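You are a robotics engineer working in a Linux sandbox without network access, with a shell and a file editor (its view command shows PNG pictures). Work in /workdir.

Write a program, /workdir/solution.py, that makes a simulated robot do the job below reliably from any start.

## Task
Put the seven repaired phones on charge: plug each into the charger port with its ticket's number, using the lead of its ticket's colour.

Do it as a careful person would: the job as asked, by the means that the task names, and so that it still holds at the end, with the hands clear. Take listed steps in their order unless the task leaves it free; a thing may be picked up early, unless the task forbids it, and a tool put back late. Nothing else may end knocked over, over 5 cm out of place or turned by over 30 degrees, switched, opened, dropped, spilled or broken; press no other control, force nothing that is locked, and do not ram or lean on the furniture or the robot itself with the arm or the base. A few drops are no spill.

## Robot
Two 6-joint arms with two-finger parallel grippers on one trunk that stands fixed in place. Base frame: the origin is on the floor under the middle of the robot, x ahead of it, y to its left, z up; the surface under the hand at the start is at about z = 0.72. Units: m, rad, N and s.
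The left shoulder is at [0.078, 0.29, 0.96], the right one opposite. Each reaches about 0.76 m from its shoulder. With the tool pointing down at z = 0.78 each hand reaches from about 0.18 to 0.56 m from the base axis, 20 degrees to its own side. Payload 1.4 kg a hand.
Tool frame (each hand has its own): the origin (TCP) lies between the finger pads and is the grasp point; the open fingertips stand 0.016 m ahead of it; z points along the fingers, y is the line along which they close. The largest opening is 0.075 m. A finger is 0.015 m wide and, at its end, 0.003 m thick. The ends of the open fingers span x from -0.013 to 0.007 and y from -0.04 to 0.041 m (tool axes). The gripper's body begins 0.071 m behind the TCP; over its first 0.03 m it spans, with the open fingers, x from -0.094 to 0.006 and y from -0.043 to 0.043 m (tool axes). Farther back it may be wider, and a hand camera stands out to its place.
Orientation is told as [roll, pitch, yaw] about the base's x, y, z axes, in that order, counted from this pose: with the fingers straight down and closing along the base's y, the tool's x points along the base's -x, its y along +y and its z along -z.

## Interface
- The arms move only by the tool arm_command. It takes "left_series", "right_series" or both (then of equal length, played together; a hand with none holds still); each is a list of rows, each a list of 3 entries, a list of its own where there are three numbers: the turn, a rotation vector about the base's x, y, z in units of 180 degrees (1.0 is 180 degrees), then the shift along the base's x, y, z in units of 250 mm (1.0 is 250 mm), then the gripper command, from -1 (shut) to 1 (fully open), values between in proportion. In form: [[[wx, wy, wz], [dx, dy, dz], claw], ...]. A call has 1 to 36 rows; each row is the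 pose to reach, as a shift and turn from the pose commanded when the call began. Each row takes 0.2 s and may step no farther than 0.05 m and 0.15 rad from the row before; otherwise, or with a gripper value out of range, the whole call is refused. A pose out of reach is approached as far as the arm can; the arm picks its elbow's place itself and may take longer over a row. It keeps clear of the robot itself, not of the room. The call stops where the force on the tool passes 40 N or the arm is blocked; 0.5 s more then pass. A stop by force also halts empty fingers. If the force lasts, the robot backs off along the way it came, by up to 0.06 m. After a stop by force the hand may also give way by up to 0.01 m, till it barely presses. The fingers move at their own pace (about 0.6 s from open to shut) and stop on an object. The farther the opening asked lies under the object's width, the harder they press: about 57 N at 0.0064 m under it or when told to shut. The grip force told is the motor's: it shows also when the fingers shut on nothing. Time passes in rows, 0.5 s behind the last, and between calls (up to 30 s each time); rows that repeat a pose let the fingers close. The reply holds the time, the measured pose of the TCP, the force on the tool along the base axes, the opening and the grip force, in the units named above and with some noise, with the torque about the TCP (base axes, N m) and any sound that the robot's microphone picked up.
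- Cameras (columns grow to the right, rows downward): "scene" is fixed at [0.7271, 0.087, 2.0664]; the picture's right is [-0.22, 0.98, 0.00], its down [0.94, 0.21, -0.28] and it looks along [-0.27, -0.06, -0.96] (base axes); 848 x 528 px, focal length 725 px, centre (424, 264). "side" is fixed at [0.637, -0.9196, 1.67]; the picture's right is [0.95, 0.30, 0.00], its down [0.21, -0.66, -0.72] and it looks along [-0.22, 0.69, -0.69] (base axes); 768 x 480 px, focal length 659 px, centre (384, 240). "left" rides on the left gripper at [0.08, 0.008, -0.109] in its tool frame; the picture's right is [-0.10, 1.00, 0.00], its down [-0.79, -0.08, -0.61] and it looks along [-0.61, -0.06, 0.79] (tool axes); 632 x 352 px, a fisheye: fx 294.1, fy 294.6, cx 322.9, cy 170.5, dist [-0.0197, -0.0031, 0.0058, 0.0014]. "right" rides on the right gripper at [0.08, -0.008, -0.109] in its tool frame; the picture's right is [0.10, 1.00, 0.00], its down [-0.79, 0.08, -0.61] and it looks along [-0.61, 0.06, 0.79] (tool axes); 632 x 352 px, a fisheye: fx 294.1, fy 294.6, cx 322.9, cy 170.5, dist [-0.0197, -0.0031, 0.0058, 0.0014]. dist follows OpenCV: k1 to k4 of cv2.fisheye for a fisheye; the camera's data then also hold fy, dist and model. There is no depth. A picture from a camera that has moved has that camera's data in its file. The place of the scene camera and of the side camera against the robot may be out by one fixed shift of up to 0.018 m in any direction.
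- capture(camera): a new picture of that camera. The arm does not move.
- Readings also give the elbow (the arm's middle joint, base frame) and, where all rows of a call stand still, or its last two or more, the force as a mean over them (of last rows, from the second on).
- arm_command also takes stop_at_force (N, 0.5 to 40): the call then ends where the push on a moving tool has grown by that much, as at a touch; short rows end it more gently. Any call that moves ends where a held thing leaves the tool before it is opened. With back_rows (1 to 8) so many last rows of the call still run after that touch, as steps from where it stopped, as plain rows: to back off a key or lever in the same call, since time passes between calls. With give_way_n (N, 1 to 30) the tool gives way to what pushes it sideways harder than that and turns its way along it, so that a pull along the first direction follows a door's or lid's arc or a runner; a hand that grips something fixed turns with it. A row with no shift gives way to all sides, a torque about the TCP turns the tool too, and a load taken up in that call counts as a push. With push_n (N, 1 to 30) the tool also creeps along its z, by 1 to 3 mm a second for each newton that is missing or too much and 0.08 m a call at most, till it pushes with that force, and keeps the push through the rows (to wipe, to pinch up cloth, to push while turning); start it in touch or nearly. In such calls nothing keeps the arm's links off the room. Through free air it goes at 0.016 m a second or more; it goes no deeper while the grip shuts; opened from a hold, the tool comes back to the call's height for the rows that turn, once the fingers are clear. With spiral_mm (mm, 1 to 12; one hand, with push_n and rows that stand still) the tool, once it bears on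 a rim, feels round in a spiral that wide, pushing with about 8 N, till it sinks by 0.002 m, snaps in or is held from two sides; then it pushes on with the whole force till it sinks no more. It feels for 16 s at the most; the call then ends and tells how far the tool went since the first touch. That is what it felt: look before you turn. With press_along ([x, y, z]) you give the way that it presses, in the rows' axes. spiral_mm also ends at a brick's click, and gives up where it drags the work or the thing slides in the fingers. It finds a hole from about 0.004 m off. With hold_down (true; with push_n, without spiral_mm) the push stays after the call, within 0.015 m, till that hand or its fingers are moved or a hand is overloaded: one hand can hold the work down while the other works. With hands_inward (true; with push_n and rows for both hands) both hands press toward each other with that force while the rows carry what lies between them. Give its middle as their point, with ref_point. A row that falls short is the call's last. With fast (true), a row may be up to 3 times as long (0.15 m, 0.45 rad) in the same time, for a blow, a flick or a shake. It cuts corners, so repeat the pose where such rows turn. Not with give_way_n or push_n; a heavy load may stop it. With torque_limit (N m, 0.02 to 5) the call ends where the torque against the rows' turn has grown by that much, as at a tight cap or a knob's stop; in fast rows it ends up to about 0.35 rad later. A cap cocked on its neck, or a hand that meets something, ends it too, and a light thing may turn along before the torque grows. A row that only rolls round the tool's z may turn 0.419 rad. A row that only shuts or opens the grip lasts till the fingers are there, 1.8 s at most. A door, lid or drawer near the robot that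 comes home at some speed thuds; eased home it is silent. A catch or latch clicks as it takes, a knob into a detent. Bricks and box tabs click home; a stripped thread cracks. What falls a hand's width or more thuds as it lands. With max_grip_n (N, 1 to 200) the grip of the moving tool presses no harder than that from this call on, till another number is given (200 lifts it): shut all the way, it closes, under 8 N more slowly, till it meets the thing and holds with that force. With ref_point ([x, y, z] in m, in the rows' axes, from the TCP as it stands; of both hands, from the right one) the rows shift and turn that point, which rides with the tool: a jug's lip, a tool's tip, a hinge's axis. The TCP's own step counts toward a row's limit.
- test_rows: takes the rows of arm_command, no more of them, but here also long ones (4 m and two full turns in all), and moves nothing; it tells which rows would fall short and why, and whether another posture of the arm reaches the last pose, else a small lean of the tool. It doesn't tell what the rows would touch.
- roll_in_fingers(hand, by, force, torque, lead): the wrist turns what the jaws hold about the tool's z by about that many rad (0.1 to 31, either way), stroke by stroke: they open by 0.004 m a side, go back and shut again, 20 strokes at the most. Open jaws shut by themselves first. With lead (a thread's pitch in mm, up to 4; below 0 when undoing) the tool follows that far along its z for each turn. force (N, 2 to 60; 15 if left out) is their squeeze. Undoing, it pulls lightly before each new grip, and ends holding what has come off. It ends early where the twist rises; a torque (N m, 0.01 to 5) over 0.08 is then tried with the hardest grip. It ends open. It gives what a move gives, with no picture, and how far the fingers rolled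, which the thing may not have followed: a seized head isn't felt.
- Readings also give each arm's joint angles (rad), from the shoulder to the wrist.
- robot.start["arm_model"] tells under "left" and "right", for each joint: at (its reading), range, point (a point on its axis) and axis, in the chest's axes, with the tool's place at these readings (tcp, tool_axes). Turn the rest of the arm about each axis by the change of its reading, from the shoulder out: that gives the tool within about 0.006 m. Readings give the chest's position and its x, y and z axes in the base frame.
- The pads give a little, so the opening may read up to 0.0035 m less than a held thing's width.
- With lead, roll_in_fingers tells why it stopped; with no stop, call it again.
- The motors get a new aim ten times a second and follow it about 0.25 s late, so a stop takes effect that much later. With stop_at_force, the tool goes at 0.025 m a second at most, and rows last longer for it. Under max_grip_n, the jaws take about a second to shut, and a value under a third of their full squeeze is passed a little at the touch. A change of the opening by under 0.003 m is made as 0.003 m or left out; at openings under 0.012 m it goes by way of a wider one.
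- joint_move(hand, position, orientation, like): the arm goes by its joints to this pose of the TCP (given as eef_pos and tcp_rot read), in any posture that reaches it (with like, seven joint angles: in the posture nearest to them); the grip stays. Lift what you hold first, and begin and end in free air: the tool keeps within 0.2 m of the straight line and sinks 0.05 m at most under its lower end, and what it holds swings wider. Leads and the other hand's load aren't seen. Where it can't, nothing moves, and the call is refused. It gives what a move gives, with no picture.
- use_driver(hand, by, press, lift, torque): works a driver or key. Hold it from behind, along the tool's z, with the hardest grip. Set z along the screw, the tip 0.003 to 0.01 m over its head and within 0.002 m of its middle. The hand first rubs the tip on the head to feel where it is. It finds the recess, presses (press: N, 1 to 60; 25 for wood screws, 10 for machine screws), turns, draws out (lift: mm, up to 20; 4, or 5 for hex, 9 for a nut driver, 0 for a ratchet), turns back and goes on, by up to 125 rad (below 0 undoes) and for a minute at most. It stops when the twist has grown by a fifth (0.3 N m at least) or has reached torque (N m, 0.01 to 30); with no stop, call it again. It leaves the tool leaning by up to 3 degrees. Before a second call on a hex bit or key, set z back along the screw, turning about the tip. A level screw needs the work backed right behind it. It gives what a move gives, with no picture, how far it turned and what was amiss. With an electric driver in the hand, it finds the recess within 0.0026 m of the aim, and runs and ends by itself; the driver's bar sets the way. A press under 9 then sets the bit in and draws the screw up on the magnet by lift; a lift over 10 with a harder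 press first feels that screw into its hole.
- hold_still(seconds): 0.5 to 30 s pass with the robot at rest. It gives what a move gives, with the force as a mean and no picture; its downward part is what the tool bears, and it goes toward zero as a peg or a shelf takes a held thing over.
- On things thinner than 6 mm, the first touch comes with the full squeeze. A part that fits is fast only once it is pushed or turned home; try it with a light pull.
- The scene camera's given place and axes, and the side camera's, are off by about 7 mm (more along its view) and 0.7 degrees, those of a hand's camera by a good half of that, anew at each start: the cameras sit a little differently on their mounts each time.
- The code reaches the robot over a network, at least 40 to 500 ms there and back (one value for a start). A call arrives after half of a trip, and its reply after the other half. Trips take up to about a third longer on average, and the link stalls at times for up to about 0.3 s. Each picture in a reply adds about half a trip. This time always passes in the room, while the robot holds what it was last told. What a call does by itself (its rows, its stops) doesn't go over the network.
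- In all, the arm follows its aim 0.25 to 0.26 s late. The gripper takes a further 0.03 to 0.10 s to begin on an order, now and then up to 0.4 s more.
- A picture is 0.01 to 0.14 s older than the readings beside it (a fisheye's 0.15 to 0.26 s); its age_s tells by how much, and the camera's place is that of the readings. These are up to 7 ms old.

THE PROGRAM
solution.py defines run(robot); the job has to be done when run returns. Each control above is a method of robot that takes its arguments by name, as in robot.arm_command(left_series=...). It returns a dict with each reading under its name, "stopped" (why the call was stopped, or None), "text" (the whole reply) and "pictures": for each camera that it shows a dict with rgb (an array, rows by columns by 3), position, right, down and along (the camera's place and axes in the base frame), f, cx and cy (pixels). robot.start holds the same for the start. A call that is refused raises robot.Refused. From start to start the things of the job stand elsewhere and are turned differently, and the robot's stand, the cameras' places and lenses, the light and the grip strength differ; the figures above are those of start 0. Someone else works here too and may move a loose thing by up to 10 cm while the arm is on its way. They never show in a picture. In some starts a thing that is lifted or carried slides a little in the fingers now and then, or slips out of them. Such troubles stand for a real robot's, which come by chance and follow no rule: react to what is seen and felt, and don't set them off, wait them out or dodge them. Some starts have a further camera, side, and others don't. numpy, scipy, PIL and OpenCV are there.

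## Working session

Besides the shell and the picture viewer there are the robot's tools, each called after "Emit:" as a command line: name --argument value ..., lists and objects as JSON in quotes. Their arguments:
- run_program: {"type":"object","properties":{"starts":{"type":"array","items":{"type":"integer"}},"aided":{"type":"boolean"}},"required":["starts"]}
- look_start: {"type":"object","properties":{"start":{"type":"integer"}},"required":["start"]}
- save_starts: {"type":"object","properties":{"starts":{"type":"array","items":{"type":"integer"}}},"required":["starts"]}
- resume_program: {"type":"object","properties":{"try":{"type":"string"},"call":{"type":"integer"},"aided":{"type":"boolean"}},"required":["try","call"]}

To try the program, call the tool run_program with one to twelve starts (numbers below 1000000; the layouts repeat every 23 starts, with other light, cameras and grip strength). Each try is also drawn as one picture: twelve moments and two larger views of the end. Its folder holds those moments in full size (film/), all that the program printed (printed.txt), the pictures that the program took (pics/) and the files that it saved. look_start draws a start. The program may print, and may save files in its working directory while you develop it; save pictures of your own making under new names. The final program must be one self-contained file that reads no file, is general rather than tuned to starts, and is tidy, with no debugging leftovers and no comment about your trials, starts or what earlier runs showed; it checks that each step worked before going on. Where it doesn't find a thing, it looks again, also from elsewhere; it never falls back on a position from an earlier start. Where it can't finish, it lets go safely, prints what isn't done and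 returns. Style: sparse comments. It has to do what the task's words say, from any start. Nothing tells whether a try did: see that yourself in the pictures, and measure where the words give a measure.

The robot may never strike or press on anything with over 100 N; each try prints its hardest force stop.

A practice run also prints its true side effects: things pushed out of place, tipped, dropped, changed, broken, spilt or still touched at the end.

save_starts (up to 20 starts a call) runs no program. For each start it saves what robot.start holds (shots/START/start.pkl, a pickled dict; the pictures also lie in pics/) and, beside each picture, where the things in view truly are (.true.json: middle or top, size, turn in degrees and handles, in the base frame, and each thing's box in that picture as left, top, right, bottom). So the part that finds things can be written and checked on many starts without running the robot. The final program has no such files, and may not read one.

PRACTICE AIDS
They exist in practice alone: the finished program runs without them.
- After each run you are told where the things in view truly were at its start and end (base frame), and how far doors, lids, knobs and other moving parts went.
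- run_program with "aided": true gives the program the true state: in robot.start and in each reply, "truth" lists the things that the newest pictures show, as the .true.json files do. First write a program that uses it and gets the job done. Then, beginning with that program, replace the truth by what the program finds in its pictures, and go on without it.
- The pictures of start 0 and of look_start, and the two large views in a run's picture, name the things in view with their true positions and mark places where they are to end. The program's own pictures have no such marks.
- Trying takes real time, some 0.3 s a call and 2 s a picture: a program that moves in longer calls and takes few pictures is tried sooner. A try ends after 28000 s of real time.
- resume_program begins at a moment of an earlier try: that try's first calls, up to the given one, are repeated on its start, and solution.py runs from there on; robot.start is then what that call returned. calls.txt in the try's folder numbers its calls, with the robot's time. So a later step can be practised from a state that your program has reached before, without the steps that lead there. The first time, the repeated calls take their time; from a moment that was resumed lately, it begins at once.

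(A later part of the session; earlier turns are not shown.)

```bash
cd /workdir; cat src/e_plan.py; cat sur/abs.py
```

```text
# ---------------------------------------------------------------- grips and routes

TRAVEL_HEIGHT, CARRY_HEIGHT = 0.085, 0.05
ROOM_SIDES = (-0.50, 0.53)
WORKING_LEAN, LEANS = 25, (25, 12, 0, -10)
INSET = 3 * MM

Grip = namedtuple('Grip', 'arm lean backwards')


def tip_of(kind):
    return X * (kind.length / 2 + kind.shell)


def seated_pose(port, kind):
    return frame(port - X * kind.length / 2)


def fingertip_height(tool):
    return apply(tool, [FINGER_TIP, FINGER_FRONT[0]])[:, 2].min()


def grip_pose(place, kind, grip, along=0.0, lift=0.0):
    """The tool pose whose fingertips stand `lift` over the table at the rear of a plug that lies at `place`."""
    tool = hand(0, 0, 0, lean=grip.lean)
    shift = X * (INSET + along - kind.length / 2 - apply(tool, FINGER_TIP)[0]) + Z * (lift - fingertip_height(tool))
    return flat(*place[:2, 3], 0, heading(place) + np.pi * grip.backwards) @ shifted(tool, shift)


def clear_of_room(tool):
    corners = np.vstack([FINGER_BACK, FINGER_FRONT + Y * FINGER_BACK]) + Y * 0.012
    x, y, z = apply(tool, np.vstack([corners, corners * [1, -1, 1], (0.09, 0, -0.11), (0, 0, -0.2)])).T
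    top = np.where(abs(y) < CHARGER[1, 1] + 0.01, CHARGER[1, 2], TICKET_Z) + 4 * MM
    return not ((x > -2 * MM) & (z < top)).any() and ROOM_SIDES[0] < y.min() and y.max() < ROOM_SIDES[1]


def can_work_at(arm, tool):
    return clear_of_room(tool) and arm.can_reach(tool) and arm.can_reach(shifted(tool, Z * 0.05))


def can_insert(arm, kind, port):
    tool = shifted(grip_pose(seated_pose(port, kind), kind, Grip(arm, WORKING_LEAN, False)), Z * port[2])
    return arm.can_reach(shifted(tool, X * 0.008)) and arm.can_reach(shifted(tool, Z * 0.04 - X * 0.04))


def centred(pose):
    """A held plug's pose in the tool's frame; the jaws centre it and square it to themselves."""
    x, y = pose[:3, 0] * [1, 0, 1], Y * np.sign(pose[1, 1])
    return frame(pose[:3, 3] * [1, 0, 1], squared(np.c_[x, y, np.cross(x, y)]))


def arch(start, goal, anchor, anchored, overshoot=0.0):
    """Poses that carry a plug high enough for its lead to clear the others, without tugging the far end.

    The lead's bight trails behind; going a little too far lays it down straight."""
    way = gap(goal, start)
    nearing = norm(goal[:2, 3] - anchor) < 0.1
    top = np.clip(1.3 * abs(way[4]), CARRY_HEIGHT, 0.28 if anchored else 0.19 if nearing else 0.13)
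    way[4] += np.clip(way[4] / 4, -overshoot, overshoot) * nearing
    route = []
    for share in np.linspace(0, 1, 9):
        pose = nudged(start, share * way)
        if 0 < share < 1 and abs(way[4]) > 0.1:
            pose[0, 3] = min(pose[0, 3], -0.11)
        free = np.sqrt(max((0.36 if anchored else 0.32) ** 2 - norm(pose[:2, 3] - anchor) ** 2, 0))
        pose[2, 3] = np.clip(free, CARRY_HEIGHT, top)
        route.append(pose)
    return route + [shifted(route[-1], Z * (0.045 - route[-1][2, 3])), shifted(goal, Z * max(0, 0.03 - goal[2, 3]))]


# ---------------------------------------------------------------- what to move next

LEAD_LENGTH = 0.42
LOOSE_SPAN, ANCHORED_SPAN = 0.42, 0.36
SPACING = 0.047
RESTING_X, LANES = -0.075, np.arange(-0.405, 0.43, 0.01)

Move = namedtuple('Move', 'key grip spot last')


def twin(key):
    return key[0], NARROW if key[1] is WIDE else WIDE


def closeness(distance, scale=0.022):
    return np.exp(-(distance / scale) ** 2)


def resting_pair(lane):
    return tuple(np.array([RESTING_X, lane + side * SPACING / 2]) for side in (1, -1))


class Bench:
    """Where the plugs are and where they belong. A plug's key is its colour and kind."""

    def __init__(self, arms):
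        self.arms = arms
        self.ports, self.loose, self.seated = {}, {}, set()
        self.sortings = Counter()

    def place(self, key):
        return self.loose[key].pose[:2, 3] if key in self.loose else self.ports[key][:2]

    def sides(self, colour):
        return np.array([self.ports[colour, kind][1] for kind in KINDS])

    def crossing(self, colour, point):
        """How closely this lead, once plugged in, passes the point, and whether it loops round it."""
        middle, half = self.sides(colour).mean(), np.ptp(self.sides(colour)) / 2
        depth, angles = np.sqrt(max(2 * (LEAD_LENGTH / np.pi) ** 2 - half ** 2, 1e-4)), np.linspace(0, np.pi, 50)
        loop = np.c_[-0.033 - depth * np.sin(angles), middle + half * np.cos(angles)]
        return closeness(norm(point - loop, axis=1).min()), abs(point[1] - middle) < half

    def hindrance(self, colour, other):
        """The harm of plugging one lead in over another's loose plugs, which would be covered or hook on it."""
        hook = 0.4 + 4 * abs(self.sides(colour).mean() - self.sides(other).mean())
        crossings = [self.crossing(colour, self.place(key)) for key in self.loose if key[0] == other]
        return sum(near + hook * inside for near, inside in crossings)

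    def crowding(self, lane, other):
        """How much a lead is in the way of laying another one down round y = lane."""
        if all((other, kind) in self.seated for kind in KINDS):
            return sum(self.crossing(other, spot)[0] for spot in resting_pair(lane))
        ys = [self.place((other, kind))[1] for kind in KINDS]
        return 3 * closeness(max(min(ys) - lane, lane - max(ys), SPACING / 2) - SPACING / 2)

    def home_lane(self, colour, colours):
        """The lane before a lead's phone, if it has yet to go there and wait for a lead that lies farther in."""
        phone = self.sides(colour)[1]
        waits = any(0 < self.sides(other)[1] / phone < 1 for other in colours)
        return phone + SPACING / 2 if waits and (colour, NARROW) not in self.seated else None

    def next_errand(self, colours):
        """A lead and a target for each end, None being its port.

        A lead is plugged in at both ends only when it won't lie over loose ones. Till then the leads
        are sorted: each goes to its phone once there is room, or aside to make room for others."""
        homes, options = {colour: self.home_lane(colour, colours) for colour in colours}, []
        for colour in colours:
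            others = [other for other in colours if other != colour]
            crowding = lambda lane: sum(self.crowding(lane, other) for other in COLOURS if other != colour)
            harm = sum(self.hindrance(colour, other) for other in others)
            options.append((harm + abs(self.sides(colour)[1]), colour, (None, None)))
            if self.sortings[colour] >= 2 or any((colour, kind) in self.seated for kind in KINDS):
                continue
            if homes[colour] is not None:
                options.append((0.65 + crowding(homes[colour]), colour, (resting_pair(homes[colour])[0], None)))
            in_way = sum(self.crowding(homes[other], colour) for other in others if homes[other] is not None)
            now, middle = np.mean([self.place((colour, kind))[1] for kind in KINDS]), self.sides(colour).mean()
            for lane in LANES[(abs(LANES - now) > 0.06) & (in_way > 0.5)]:
                detour = abs(lane - now) + abs(middle - lane) - abs(middle - now)
                under = max(self.crossing(other, spot)[0] for other in others for spot in resting_pair(lane)
                            if homes[other] is None) if None in (homes[other] for other in others) else 0
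                cost = 0.9 + crowding(lane) + 0.3 * detour + 0.2 * under - 0.01 * in_way
                options.append((cost, colour, resting_pair(lane)))
        _, colour, targets = min(options, key=lambda option: option[0])
        self.sortings[colour] += targets[0] is not None
        return colour, {kind: target for kind, target in zip(KINDS, targets) if (colour, kind) not in self.seated}

    def grips(self, key):
        plug = self.loose[key]
        for lean, backwards in sorted(itertools.product(LEANS, (False, True)), key=lambda item: item[1]):
            grips = [Grip(arm, lean, backwards) for arm in self.arms]
            yield from (grip for grip in grips if can_work_at(grip.arm, grip_pose(plug.pose, plug.kind, grip)))

    def moves(self, key, target):
        """For each arm, the farthest it can take this end toward its target, with the move's worth."""
        here, other, anchored = self.place(key), self.place(twin(key)), twin(key) in self.seated
        goal = self.ports[key][:2] if target is None else target
        span, side = ANCHORED_SPAN if anchored else LOOSE_SPAN, 1 if key[1] is WIDE else -1
        first_grips = {grip.arm: grip for grip in reversed(list(self.grips(key)))}
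        for arm, grip in first_grips.items():
            low, high = max(arm.range[0], other[1] - span), min(arm.range[1], other[1] + span)
            last = low <= goal[1] <= high and (target is not None or can_insert(arm, key[1], self.ports[key]))
            if last:
                swap = max(0, side * (other[1] - goal[1]) + 0.02) * (not anchored)
                worth = 0.3 + abs(goal[1] - here[1]) / 4 - 3 * swap - 0.3 * closeness(goal[1] - other[1])
                if target is not None or grip[1:] == (WORKING_LEAN, False):
                    yield worth, Move(key, grip, target, True)
                else:
                    yield worth - 0.1, Move(key, grip, np.array([RESTING_X, here[1]]), False)
            y = np.clip(goal[1], low + 0.015, high - 0.015)
            if not anchored and side * (y - other[1]) < SPACING:
                y = other[1] + side * SPACING
            gain = abs(goal[1] - here[1]) - abs(goal[1] - y)
            yield (gain / 4 if gain > 0.03 else -1), Move(key, grip, np.array([RESTING_X, y]), False)

    def next_move(self, colour, targets):
        options = [option for kind, target in targets.items() for option in self.moves((colour, kind), target)]
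        return max(options, key=lambda option: option[0], default=(0, None))[1]

    def resting_spots(self, arm, held, wish):
        """Poses in which the arm could lay the held plug down, with their cost, the cheapest first."""
        key = held[:2]
        other, span = self.place(twin(key)), ANCHORED_SPAN if twin(key) in self.seated else LOOSE_SPAN
        others = np.array([self.place(k) for k in self.ports if k != key])
        spots = []
        for x, y in itertools.product(np.arange(-0.155, -0.05, 0.01), wish[1] + np.arange(-0.15, 0.151, 0.01)):
            if norm([x, y] - other) < span and arm.range[0] < y < arm.range[1]:
                crowd = closeness(norm((others - [x, y]) * [0.6, 1], axis=1), 0.025).sum()
                spots.append((abs(y - wish[1]) + 0.7 * abs(x - wish[0]) + 0.5 * crowd, x, y))
        for yaw in (0, 0.6, -0.6, 1.2, -1.2, 1.7, -1.7):
            poses = [(cost, flat(x, y, held.kind.height / 2, yaw)) for cost, x, y in sorted(spots)]
            if any(can_work_at(arm, pose @ inv(held.pose)) for _, pose in poses[:40:4]):
                return poses
        raise Trouble('there is no place to lay it')


def clearest(spots, arm, held, clutter):
    """The best of the spots, given how cluttered each looks."""
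    cost = lambda spot: spot[0] + clutter(spot[1], np.arange(-26, 24, 2), np.arange(-20, 21, 2), held.colour)
    for _, pose in sorted(spots, key=cost):
        if can_work_at(arm, pose @ inv(held.pose)):
            return pose
    raise Trouble('there is no place to lay it')
exec(open('/workdir/sur/plan.py').read().split("if __name__")[0])
def seq(seed,shuffle=False):
    rack,L=layout(seed); b=Bench([]); g=np.random.default_rng(seed)
    cols=list(J.NOM); src=list(g.permutation(cols)) if shuffle else cols
    for c,c2 in zip(cols,src):
        x,y,yaw,_=L[c2]
        for k,sg in zip(KINDS,(1,-1)):
            b.ports[c,k]=J.PORT[K((c,k))][:3,3]+X*k.length/2; b.loose[c,k]=Plug(c,k,flat(x-sg*.0235*np.sin(yaw),y+sg*.0235*np.cos(yaw),0),0,1)
    out=[]
    while len(b.seated)<14:
        cs=[c for c in COLOURS if any((c,k) not in b.seated for k in KINDS)]; c,t=b.next_errand(cs); v=list(t.values())
        h=sum(b.hindrance(c,o) for o in cs if o!=c)
        out.append(c[0].upper()+(('!'*(h>.4)) if v[0] is None else 'p' if v[1] is None else '%d'%round(100*(v[0][1]+v[1][1])/2)))
        for k,p in t.items():
            if p is None: b.seated.add((c,k)); del b.loose[c,k]
            else: b.loose[c,k]=Plug(c,k,flat(*(p+g.normal(0,.004,2)),0),0,1)
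    return ' '.join(out)
if __name__=='__main__':
    for k,v in Counter(seq(s) for s in range(40)).most_common(): print(v,k)
    print([seq(s,True) for s in range(4)])
```

```bash
cd /workdir; cat src/g_job.py src/z_main.py dev/tail.py
```

```text
# ---------------------------------------------------------------- pushing a plug in

FLEX = 0.33 * MM
STANDOFF = 0.022
AIMS = [(0, 0), (0, 0), (0, 0), (0.9, 0), (-0.9, 0), (0, 1.5), (0, -1.5), (1.7, 0), (-1.7, 0)]


class Insertion:
    """Brings the tip of the held plug into a port by feel, through the arm's soft joints."""

    def __init__(self, arm, port):
        self.arm, self.port = arm, port
        self.tip = apply(arm.held.pose, tip_of(arm.held.kind))
        self.trim, self.clicked = np.zeros(3), False

    def tool_at(self, offset):
        return frame(self.port + offset - tip_of(self.arm.held.kind)) @ inv(self.arm.held.pose)

    @property
    def offset(self):
        return apply(self.arm.pose, self.tip) - self.port

    def press(self, centre, steps):
        """Each step is a shift ahead and a shift up from the centre, in mm, and a push in N."""
        commands = [self.arm.command_for(self.tool_at(centre + self.trim + X * (x * MM + push * FLEX) + Z * z * MM),
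                                         X * push, self.tip) for x, z, push in steps]
        self.clicked |= 'snap' in self.arm.play(commands)[1]
        if self.arm.opening < self.arm.held.kind.width - 4 * MM:
            raise Trouble('the plug left the fingers')
        return self.offset

    def steer(self, aim, gain):
        self.trim += gain * np.clip(aim - self.offset, -3 * MM, 3 * MM) * [0, 1, 1]

    def run(self):
        self.press(np.zeros(3), [(x, 0, 0) for x in (-16, -11, -7, -4)])
        note('near', self.offset)  #D
        self.steer(np.zeros(3), 0.8)
        face = self.press(np.zeros(3), [(-2, 0, 0), (0, 0, 1), (1, 0, 2)])[0]
        note('touch', self.offset)  #D
        self.steer(np.zeros(3), 0.4)
        for y, z in AIMS:
            aim = np.array([min(face, 4 * MM), y * MM, z * MM + np.clip(0.5 * (face - 1.0 * MM), -2 * MM, 2 * MM)])
            sweep = [(0, z, 2.5) for z in (0, 2.5, 5, 5, 2.5, 0, -2.5, -5, -5, -2, 1, 2.5, 0)]
            pulse = [(1, 0, 5), (2, 0, 8), (2, 0, 10), (2, 0, 10), (2, 0, 10), (1, 0, 5), (0, 0, 2)]
            depth = self.press(aim, [(-4, 0, 0), (-4, 0, 0), (-2, 0, 0)] + sweep + pulse)[0]
            note('try', aim, self.offset, self.trim)  #D
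            if self.clicked or depth > min(face, 1.8 * MM) + 1.2 * MM:
                if self.push_home(face):
                    return True
            else:
                face = min(face, depth)
            self.steer(aim, 0.7)
        return False

    def push_home(self, face):
        home = face + self.arm.held.kind.shell - 2.5 * MM
        for push in (15, 18, 22):
            if self.clicked:
                break
            before = self.offset
            shares = ((1, 0.3), (2, 0.55), (3, 0.8), (4, 1), (4, 1), (4, 1), (3, 0.7), (2, 0.4), (1, 0.1))
            depth = self.press(before, [(x, 0, share * push) for x, share in shares])[0]
            note('push', push, self.offset)  #D
            if depth < face + 2 * MM and not self.clicked:
                return False
        return self.clicked or self.offset[0] > home


# ---------------------------------------------------------------- the job

LOOKOUTS = ((-0.07, 0.25, 0.21, 25), (-0.19, 0.30, 0.17, 15), (-0.19, 0.09, 0.17, 15))
FURTHER_LOOKOUTS = ((-0.12, 0.04, 0.15, 0), (-0.12, 0.18, 0.15, 0), (-0.12, 0.33, 0.15, 0),
                    (-0.2, 0.33, 0.2, -12), (-0.2, 0.1, 0.2, -12))
TRIES_PER_PLUG = 7


class Job:
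    def __init__(self, robot):
        self.calibration = Calibration()
        self.arms = [Arm(robot, side, self.calibration) for side in SIDES]
        self.edges = rack_edges([0] * 7)
        self.tickets, self.ports, self.loose, self.seated = {}, {}, {}, set()
        self.setbacks, self.lead_in_hand = Counter(), None

    # ------------------------------------------------------------ seeing

    def look(self, arm):
        rgb, fingers = arm.picture(), finger_mask(arm.lens, arm.mount, arm.opening)
        hidden, expected = grown(fingers, 3), self.calibration.tool(arm) @ arm.mount
        bare = np.ones(len(self.edges.points), bool)
        for key in self.seated:
            bare &= norm(self.edges.points - self.ports[key], axis=1) > 0.015
        edges = Edges(*(column[bare] for column in self.edges))
        for spread, reach in (((0.008, 0.003), 6), ((0.03, 0.01), 16)):
            fit = track_rack(arm.lens, grey_of(rgb), expected, edges, hidden, spread, reach)
            if fit.share > 0.5:
                self.calibration.update(arm, fit)
                arm.correction = gap(fit.pose @ inv(arm.mount), self.calibration.tool(arm))
                break
        view = View(arm.lens, rgb, arm.pose @ arm.mount, fingers)
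        note('look', arm.side, fit.matched, fit.share, gap(fit.pose, expected) * 1e3, view=view, arm=arm)  #D
        return view

    def look_from(self, arm, x, y, z, lean):
        self.make_way(arm)
        with suppress(Trouble):
            self.travel(arm, hand(x, 0.03 + SIDES[arm.side] * y, z, lean=lean))
        return self.look(arm)

    def locate_rack(self):
        for arm in self.arms:
            for x, y, z in ((0.38, 0.19, 0.93), (0.33, 0.12, 0.97), (0.43, 0.26, 0.95)):
                arm.play([hand(x, y * SIDES[arm.side], z)])
                grey = grey_of(arm.picture())
                arm.find_mount()
                hidden = grown(finger_mask(arm.lens, arm.mount, arm.opening), 3)
                fit = find_rack(arm.lens, grey, arm.reading @ arm.mount, self.edges, hidden)
                note('rack', fit.matched, fit.share)  #D
                if fit.matched > 100 and fit.share > 0.65:
                    self.calibration.update(arm, fit)
                    break
            else:
                raise Trouble('the rack was not found')

    def survey(self):
        views = []
        for arm in self.arms:
            views += [self.look_from(arm, *lookout) for lookout in LOOKOUTS]
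            arm.find_mount()
        for slot in range(7):
            self.tickets[slot] = ticket = self.read_ticket(slot, views)
            self.ports[ticket.colour, WIDE] = charger_port(ticket.number)
            self.ports[ticket.colour, NARROW] = phone_port(slot)
        note('tickets', [(t.colour, int(t.number)) for t in self.tickets.values()])  #D
        self.edges = rack_edges([self.tickets[slot].skew for slot in range(7)])
        for colour in COLOURS:
            self.note_plugs(colour, views)

    def read_ticket(self, slot, views):
        arm = self.arms[PHONE_Y[slot] < 0]
        for x, z in ((-0.04, 0.15), (-0.08, 0.12), (-0.02, 0.19), (None, None)):
            readings = [ticket for ticket in (read_ticket(view, slot) for view in views) if ticket and all(
                ticket.colour != other.colour and ticket.number != other.number for other in self.tickets.values())]
            if readings:
                return max(readings, key=lambda ticket: ticket.clarity)
            if x is not None:
                views = [self.look_from(arm, x, abs(PHONE_Y[slot]) - 0.03, z, WORKING_LEAN)]
        raise Trouble('a ticket could not be read')

    def note_plugs(self, colour, views, near=None):
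        """Updates where this lead's loose plugs lie; tells the kinds that were seen."""
        kinds = [kind for kind in KINDS if (colour, kind) not in self.seated]
        taken = [seated_pose(self.ports[key], key[1])[:3, 3] for key in self.seated if key[0] == colour]
        places = []
        for view in views:
            for fits in view.plugs(colour, near):
                best = min(fits, key=lambda plug: plug.misfit)
                ray = best.pose[:3, 3] - view.pose[:3, 3]
                if any(norm(np.cross(point - best.pose[:3, 3], ray)) < 0.015 * norm(ray) for point in taken):
                    continue
                if best.misfit < 0.25 and best.seen > 0.45:
                    worth = best.seen * (0.3 - best.misfit) / (ray @ ray)
                    same = [p for p in places if norm(p[0][1][0].pose[:2, 3] - best.pose[:2, 3]) < 0.015]
                    same[0].append((worth, fits)) if same else places.append([(worth, fits)])
        if not places:
            return []
        merit = np.array([[sum(worth * (0.3 - fits[kind is NARROW].misfit) for worth, fits in place)
                           for kind in kinds] for place in places])
        seen = []
        for i, k in zip(*linear_sum_assignment(-merit)):
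            plug = max(places[i], key=lambda item: item[0])[1][kinds[k] is NARROW]
            self.loose[colour, plug.kind] = plug
            note('plug', colour, plug.kind.name, plug.pose[:2, 3], np.degrees(heading(plug.pose)), plug.misfit, plug.seen, len(places))  #D
            seen.append(plug.kind)
        return seen

    def search(self, key):
        colour, kind = key
        lookouts = list(itertools.product(self.arms, LOOKOUTS + FURTHER_LOOKOUTS))
        last = self.last_seen.get(key, self.ports[key])[1]
        for arm, lookout in sorted(lookouts, key=lambda item: abs(SIDES[item[0].side] * item[1][1] - last)):
            if kind in self.note_plugs(colour, [self.look_from(arm, *lookout)]):
                return
        raise Trouble('it was not found')

    def how_far_out(self, view, key):
        """How far a plug stands out from its seat; None if it isn't in its port."""
        home = seated_pose(self.ports[key], key[1])
        plug = view.fit_plug(*key, home, ((X * MM,), ()), raised=True)
        note('seat', key[0], key[1].name, gap(plug.pose, home)[3:], plug.misfit, plug.seen)  #D
        return home[0, 3] - plug.pose[0, 3] if plug.misfit < 0.45 else None

    # ------------------------------------------------------------ moving about

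    def make_way(self, arm):
        for other in self.arms:
            park = hand(0.26, 0.32 * SIDES[other.side], 0.98, lean=10)
            if other is not arm and norm(gap(park, other.reading)[3:]) > 0.02:
                other.play([shifted(other.reading, Z * max(0, 0.86 - other.reading[2, 3])), park], 0.04, rest=0)

    def travel(self, arm, goal, height=TRAVEL_HEIGHT, **pace):
        """To the goal by way of a safe height, clear of the rack and of the robot's body."""
        route = []
        if norm(gap(goal, arm.pose)[3:5]) > 0.03:
            ends = [shifted(pose, Z * max(0, height - pose[2, 3])) for pose in (arm.pose, goal)]
            rack = self.calibration.parts(arm.side)[0]
            for share in np.linspace(0, 1, 7):
                pose = nudged(ends[0], share * gap(ends[1], ends[0]))
                camera = apply(rack @ pose, arm.mount[:3, 3])
                route.append(shifted(pose, X * max(0, BODY_FRONT - camera[0]) * (camera[2] < BODY_TOP)))
        arm.move(*route, goal, **pace)

    # ------------------------------------------------------------ picking up and putting down

    def pick(self, key, grip):
        (colour, kind), arm = key, grip.arm
        self.make_way(arm)
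        arm.set_jaws(kind.width + 14 * MM)
        planned = self.loose.pop(key).pose
        self.last_seen[key] = planned[:3, 3]
        hovers = [grip_pose(planned, kind, grip, along, 0.05) for along in (-0.03, -0.015, 0)]
        self.travel(arm, next(filter(arm.can_reach, hovers), hovers[-1]))
        view = self.look(arm)
        if kind not in self.note_plugs(colour, [view], planned[:3, 3]):
            raise Trouble('it is not where it was')
        plug = self.loose[key]
        if norm(gap(plug.pose, planned)[3:]) > 0.025 or abs(gap(plug.pose, planned)[2]) > 0.4 or not can_grip(plug.pose, kind, grip):
            note('moved')  #D
            return False
        self.travel(arm, grip_pose(plug.pose, kind, grip, lift=0.018), 0.05)
        view = self.look(arm)
        plug = view.fit_plug(colour, kind, plug.pose)
        if plug.misfit > 0.35:
            raise Trouble('it is not where it was')
        along, opening = self.touchdown(view, plug, grip)
        if opening < kind.width + 12 * MM:
            arm.work_jaws(opening)
        route = [grip_pose(plug.pose, kind, grip, along, lift) for lift in (0.016, 1 * MM)] if along else []
        route += [grip_pose(plug.pose, kind, grip, 0, lift) for lift in [0] * bool(along) + [-3 * MM]]
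        arm.play([arm.command_for(goal) for goal in route], stride=0.006)
        note('down', gap(arm.pose, route[-1]) * 1e3, plug.misfit)  #D
        arm.work_jaws(0)
        self.take_hold(arm, plug, grip)
        del self.loose[key]
        return True

    def touchdown(self, view, plug, grip):
        """Where along the plug, and how far apart, the fingertips come down without landing on a lead."""
        foot = flat(*plug.pose[:2, 3], 0, heading(plug.pose) + np.pi * grip.backwards)
        rear, options = (INSET - plug.kind.length / 2) / MM, []
        for along, spare in itertools.product(range(-32, 13, 4), (14, 8)):
            xs, half = rear + along + np.arange(-3, 13), (plug.kind.width / MM + spare) / 2
            under = half + np.arange(-2, 5)
            between = np.arange(-half, half + 1)
            cost = view.clutter(foot, xs, np.r_[under, -under]) + view.clutter(foot, xs, between, plug.colour)
            if grip.arm.can_reach(grip_pose(plug.pose, plug.kind, grip, along * MM)):
                options.append((cost + 0.02 * bool(along) + 0.001 * abs(along) - 0.002 * spare, along, spare, cost))
        best = min(options, default=(0, 0, 14, 0))
        note('touchdown', best[1:], [round(o[3], 2) for o in options if o[1] == 0])  #D
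        return best[1] * MM, plug.kind.width + best[2] * MM

    def take_hold(self, arm, plug, grip):
        """Checks the grip and measures how the plug sits in it."""
        kind = plug.kind
        note('width', arm.opening)  #D
        if abs(arm.opening - (kind.width - 0.7 * MM)) > 1.2 * MM:
            raise Trouble('the fingers did not close on it alone')
        lying = centred(inv(arm.pose) @ plug.pose)
        view = self.look(arm)
        height = fingertip_height(arm.pose)
        guess = arm.pose @ lying
        guess = flat(*guess[:2, 3], kind.height / 2 + (height if height < 1.8 * MM else 0), heading(guess))
        plug = view.fit_plug(plug.colour, kind, guess, ((guess[:3, 0] * MM,), ()), raised=True)
        inset = apply(inv(plug.pose) @ arm.pose, FINGER_TIP)[0] * (-1 if grip.backwards else 1) + kind.length / 2
        note('held', height * 1e3, inset * 1e3, gap(plug.pose, guess)[3:], plug.misfit, plug.seen)  #D
        if plug.misfit > 0.35 or not -3 * MM < inset < (6.2 if kind is WIDE else 9) * MM:
            raise Trouble('it sits badly in the fingers')
        arm.held = plug._replace(pose=centred(inv(arm.pose) @ plug.pose))
        self.covered = view.clutter(plug.pose, np.arange(0, 30), np.arange(-8, 9), plug.colour)

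    def lift(self, arm, grip):
        """Draws the plug back from under any lead across its nose, then lifts it."""
        back = shifted(arm.pose, Z * 3 * MM - 0.025 * (arm.pose @ arm.held.pose)[:3, 0])
        route = [back] if self.covered > 0.06 and not grip.backwards and arm.can_reach(back) else []
        note('covered', self.covered, len(route))  #D
        top = route[-1] if route else arm.pose
        arm.move(*route, shifted(top, Z * (CARRY_HEIGHT - top[2, 3])), stride=0.012, rest=0)

    def check_hold(self, arm):
        """Looks at the held plug and follows a small slide in the fingers."""
        view, held = self.look(arm), arm.held
        guess = arm.pose @ held.pose
        across = np.cross(guess[:3, 3] - view.pose[:3, 3], guess[:3, 1])
        plug = view.fit_plug(held.colour, held.kind, guess, ((across / norm(across) * MM,), ()), raised=True)
        both = view.fit_plug(held.colour, held.kind, guess, ((across / norm(across) * MM,), (guess[:3, 1] / 20,)), raised=True)  #D
        slide = norm(gap(plug.pose, guess)[3:])
        note('hold', arm.opening, gap(plug.pose, guess)[3:], plug.misfit, plug.seen, 'pitch', np.degrees(gap(both.pose, guess)[1]), both.misfit)  #D
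        if plug.misfit > 0.4 or slide > 3 * MM:
            raise Trouble('it slid in the fingers')
        if slide > 0.6 * MM:
            arm.held = plug._replace(pose=centred(inv(arm.pose) @ plug.pose))

    def put_down(self, arm):
        """Lays the held plug on a free spot from which it can be taken on toward its port."""
        held = arm.held
        key, kind = (held.colour, held.kind), held.kind
        port, other = self.ports[key], self.other_end(key)
        finishers = [Grip(a, WORKING_LEAN, False) for a in self.arms if can_insert(a, kind, port)]
        others = [plug.pose[:2, 3] for plug in self.loose.values()]
        tool_at = lambda spot, lift=0.0: shifted(spot @ inv(held.pose), Z * lift)
        options = []
        for yaws in ((0,), (0.6, -0.6), (1.2, -1.2), (1.7, -1.7)):
            for x, y, yaw in itertools.product(np.arange(-0.16, -0.06, 0.015), np.arange(-0.36, 0.42, 0.015), yaws):
                spot = flat(x, y, kind.height / 2, yaw)
                slack = LEAD_SPAN if other is None else LEAD_SPAN - norm(spot[:2, 3] - other[:2])
                if slack > 0 and all(norm(spot[:2, 3] - point) > 0.035 for point in others):
                    options.append((0.4 * abs(y - port[1]) + 0.5 * abs(x + 0.085), spot))
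            options = [(cost, spot) for cost, spot in options if arm.can_reach(tool_at(spot)) and clear_of_room(tool_at(spot))]
            if options:
                break
        else:
            raise Trouble('there is no place to lay it')
        options = [(cost + 1.0 * (not any(can_grip(spot, kind, grip) for grip in finishers)), spot) for cost, spot in options]
        spot = min(options, key=lambda option: option[0])[1]
        self.travel(arm, tool_at(spot, 0.05), CARRY_HEIGHT)
        view = self.look(arm)
        clutter = lambda spot: view.clutter(spot, np.arange(-26, 24, 2), np.arange(-20, 21, 2), held.colour)
        spot = min(options, key=lambda option: option[0] + clutter(option[1]))[1]
        note('put', spot[:2, 3], clutter(spot), len(options))  #D
        self.travel(arm, tool_at(spot, 0.012), CARRY_HEIGHT, rest=0)
        arm.play([arm.command_for(tool_at(spot, -1 * MM))], stride=0.006)
        self.loose[key] = held._replace(pose=spot)
        self.let_go(arm, 14 * MM)

    def let_go(self, arm, spare):
        arm.held = None
        arm.work_jaws(min(arm.opening + spare, FULL_OPENING))
        here = arm.pose
        back = -0.025 * X * (here[0, 3] > -0.06)
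        arm.move(shifted(here, Z * 0.02 + back / 5), shifted(here, Z * max(0.03, 0.075 - here[2, 3]) + back), stride=0.015)

    # ------------------------------------------------------------ plugging in

    def plug_in(self, arm, key):
        port = self.ports[key]
        for _ in range(2):
            self.travel(arm, Insertion(arm, port).tool_at(-X * STANDOFF), CARRY_HEIGHT)
            self.check_hold(arm)
            if Insertion(arm, port).run():
                break
        else:
            arm.move(Insertion(arm, port).tool_at(-X * STANDOFF))
            raise Trouble('it would not go into its port')
        arm.play([arm.reading], rest=0)
        self.seated.add(key)
        self.let_go(arm, 8 * MM)
        self.how_far_out(self.look(arm), key)

    # ------------------------------------------------------------ planning

    def other_end(self, key):
        other = key[0], NARROW if key[1] is WIDE else WIDE
        if other in self.seated:
            return self.ports[other]
        return self.loose[other].pose[:3, 3] if other in self.loose else None

    def next_lead(self, todo):
        """The first lead of the order in which plugged leads come to lie over the fewest loose plugs."""
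        colours = sorted({colour for colour, _ in todo})
        if self.lead_in_hand in colours:
            return self.lead_in_hand
        cover = Counter()
        for first in colours:
            loop = hanging_loop([self.ports[first, kind] for kind in KINDS])
            for (second, _), plug in self.loose.items():
                cover[first, second] += np.exp(-(norm(loop - plug.pose[:2, 3], axis=1).min() / 0.035) ** 2)
        return min(itertools.permutations(colours),
                   key=lambda order: sum(cover[pair] for pair in itertools.combinations(order, 2)))[0]

    def plan(self, key):
        """The best grip on a loose plug, and whether it can go straight on to its port."""
        place, port, other = self.loose[key].pose, self.ports[key], self.other_end(key)
        within = other is None or norm(port[:2] - other[:2]) < LEAD_SPAN
        options = []
        for grip in itertools.starmap(Grip, itertools.product(self.arms, LEANS, (False, True))):
            if can_grip(place, key[1], grip):
                direct = within and grip[1:] == (WORKING_LEAN, False) and can_insert(grip.arm, key[1], port)
                away = SIDES[grip.arm.side] * -(place[1, 3] + port[1])
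                options.append(((not direct, grip.backwards, not direct and not can_insert(grip.arm, key[1], port), -grip.lean, away), grip, direct))
        if not options:
            raise Trouble('it lies out of reach')
        return min(options, key=lambda option: option[0])[1:]

    def advance(self, key):
        if key not in self.loose:
            self.search(key)
        grip, direct = self.plan(key)
        note('== advance', key[0], key[1].name, grip.arm.side, grip.lean, grip.backwards, direct)  #D
        if self.pick(key, grip):
            self.lift(grip.arm, grip)
            self.plug_in(grip.arm, key) if direct else self.put_down(grip.arm)

    def urgency(self, key):
        """Ends that can go straight in come first, then those farthest from their ports."""
        with suppress(Trouble, KeyError):
            return not self.plan(key)[1], -abs(self.loose[key].pose[1, 3] - self.ports[key][1])
        return False, -1.0

    def recover(self):
        for arm in self.arms:
            if arm.held and arm.opening > 4 * MM:
                with suppress(Trouble):
                    self.put_down(arm)
            if arm.held or arm.pose[2, 3] < 0.04:
                if arm.held:
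                    self.last_seen[arm.held[:2]] = arm.pose[:3, 3]
                with suppress(Trouble):
                    self.let_go(arm, 10 * MM)

    def work(self):
        self.last_seen = {}
        self.locate_rack()
        self.survey()
        for _ in range(90):
            todo = [key for key in self.ports if key not in self.seated and self.setbacks[key] < TRIES_PER_PLUG]
            if not todo:
                break
            self.lead_in_hand = self.next_lead(todo)
            key = min((key for key in todo if key[0] == self.lead_in_hand), key=self.urgency)
            try:
                self.advance(key)
            except Trouble as trouble:
                note('!! TROUBLE', key[0], key[1].name, trouble)  #D
                self.setbacks[key] += 1
                self.recover()
        for arm in self.arms:
            for y in (0.03, 0.25):
                view = self.look_from(arm, -0.06, y, 0.13, WORKING_LEAN)
                for key in self.seated:  #D
                    if abs(self.ports[key][1] - view.pose[1, 3]) < 0.13: self.how_far_out(view, key)  #D
        self.make_way(None)


def run(robot):
    job = Job(robot)
    try:
        job.work()
    except Trouble as trouble:
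        print('Stopped early: %s.' % trouble)
    for colour, kind in itertools.product(COLOURS, KINDS):
        if (colour, kind) not in job.seated:
            print('Not done: the %s plug of the %s lead is not in its port.' % (kind.name, colour))

import pickle as _pk, time as _t
_LOG=[]; _N=[0]; _ROBOT=[None]
np.set_printoptions(precision=2,suppress=True,linewidth=200)
def _fmt(a):
    if isinstance(a,(float,np.floating)): return '%.4g'%a
    if isinstance(a,np.ndarray) and abs(a).max()<1 and a.size<4: return str(np.round(a*1e3,1))+'mm'
    return str(a)
def note(*a,view=None,arm=None):
    line='%d %s'%(_N[0],' '.join(map(_fmt,a))); rec=dict(line=line,call=_N[0])
    if view is not None: rec.update(jpg=cv2.imencode('.png',view.rgb)[1],pose=view.pose,mount=arm.mount,opening=arm.opening,side=arm.side,held=arm.held and (arm.held.colour,arm.held.kind.name,arm.held.pose),rack=arm.calibration.parts(arm.side)[0],truth=_ROBOT[0].truth)
    _LOG.append(rec)
class _Spy:
    def __init__(s,r): s.r=r; s.start=r.start; s.Refused=r.Refused; s.truth=None
    def __getattr__(s,n):
        def f(**k):
            _N[0]+=1; rep=getattr(s.r,n)(**k); s.truth=rep.get('truth'); s.last=rep; return rep
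        return f
_run=run
def run(robot):
    _ROBOT[0]=_Spy(robot); t=_t.time()
    try: _run(_ROBOT[0])
    finally:
        open('notes.txt','w').write('\n'.join(r['line'] for r in _LOG)+'\n'); _pk.dump(_LOG,open('notes.pkl','wb')); print('real %d s'%(_t.time()-t))
```

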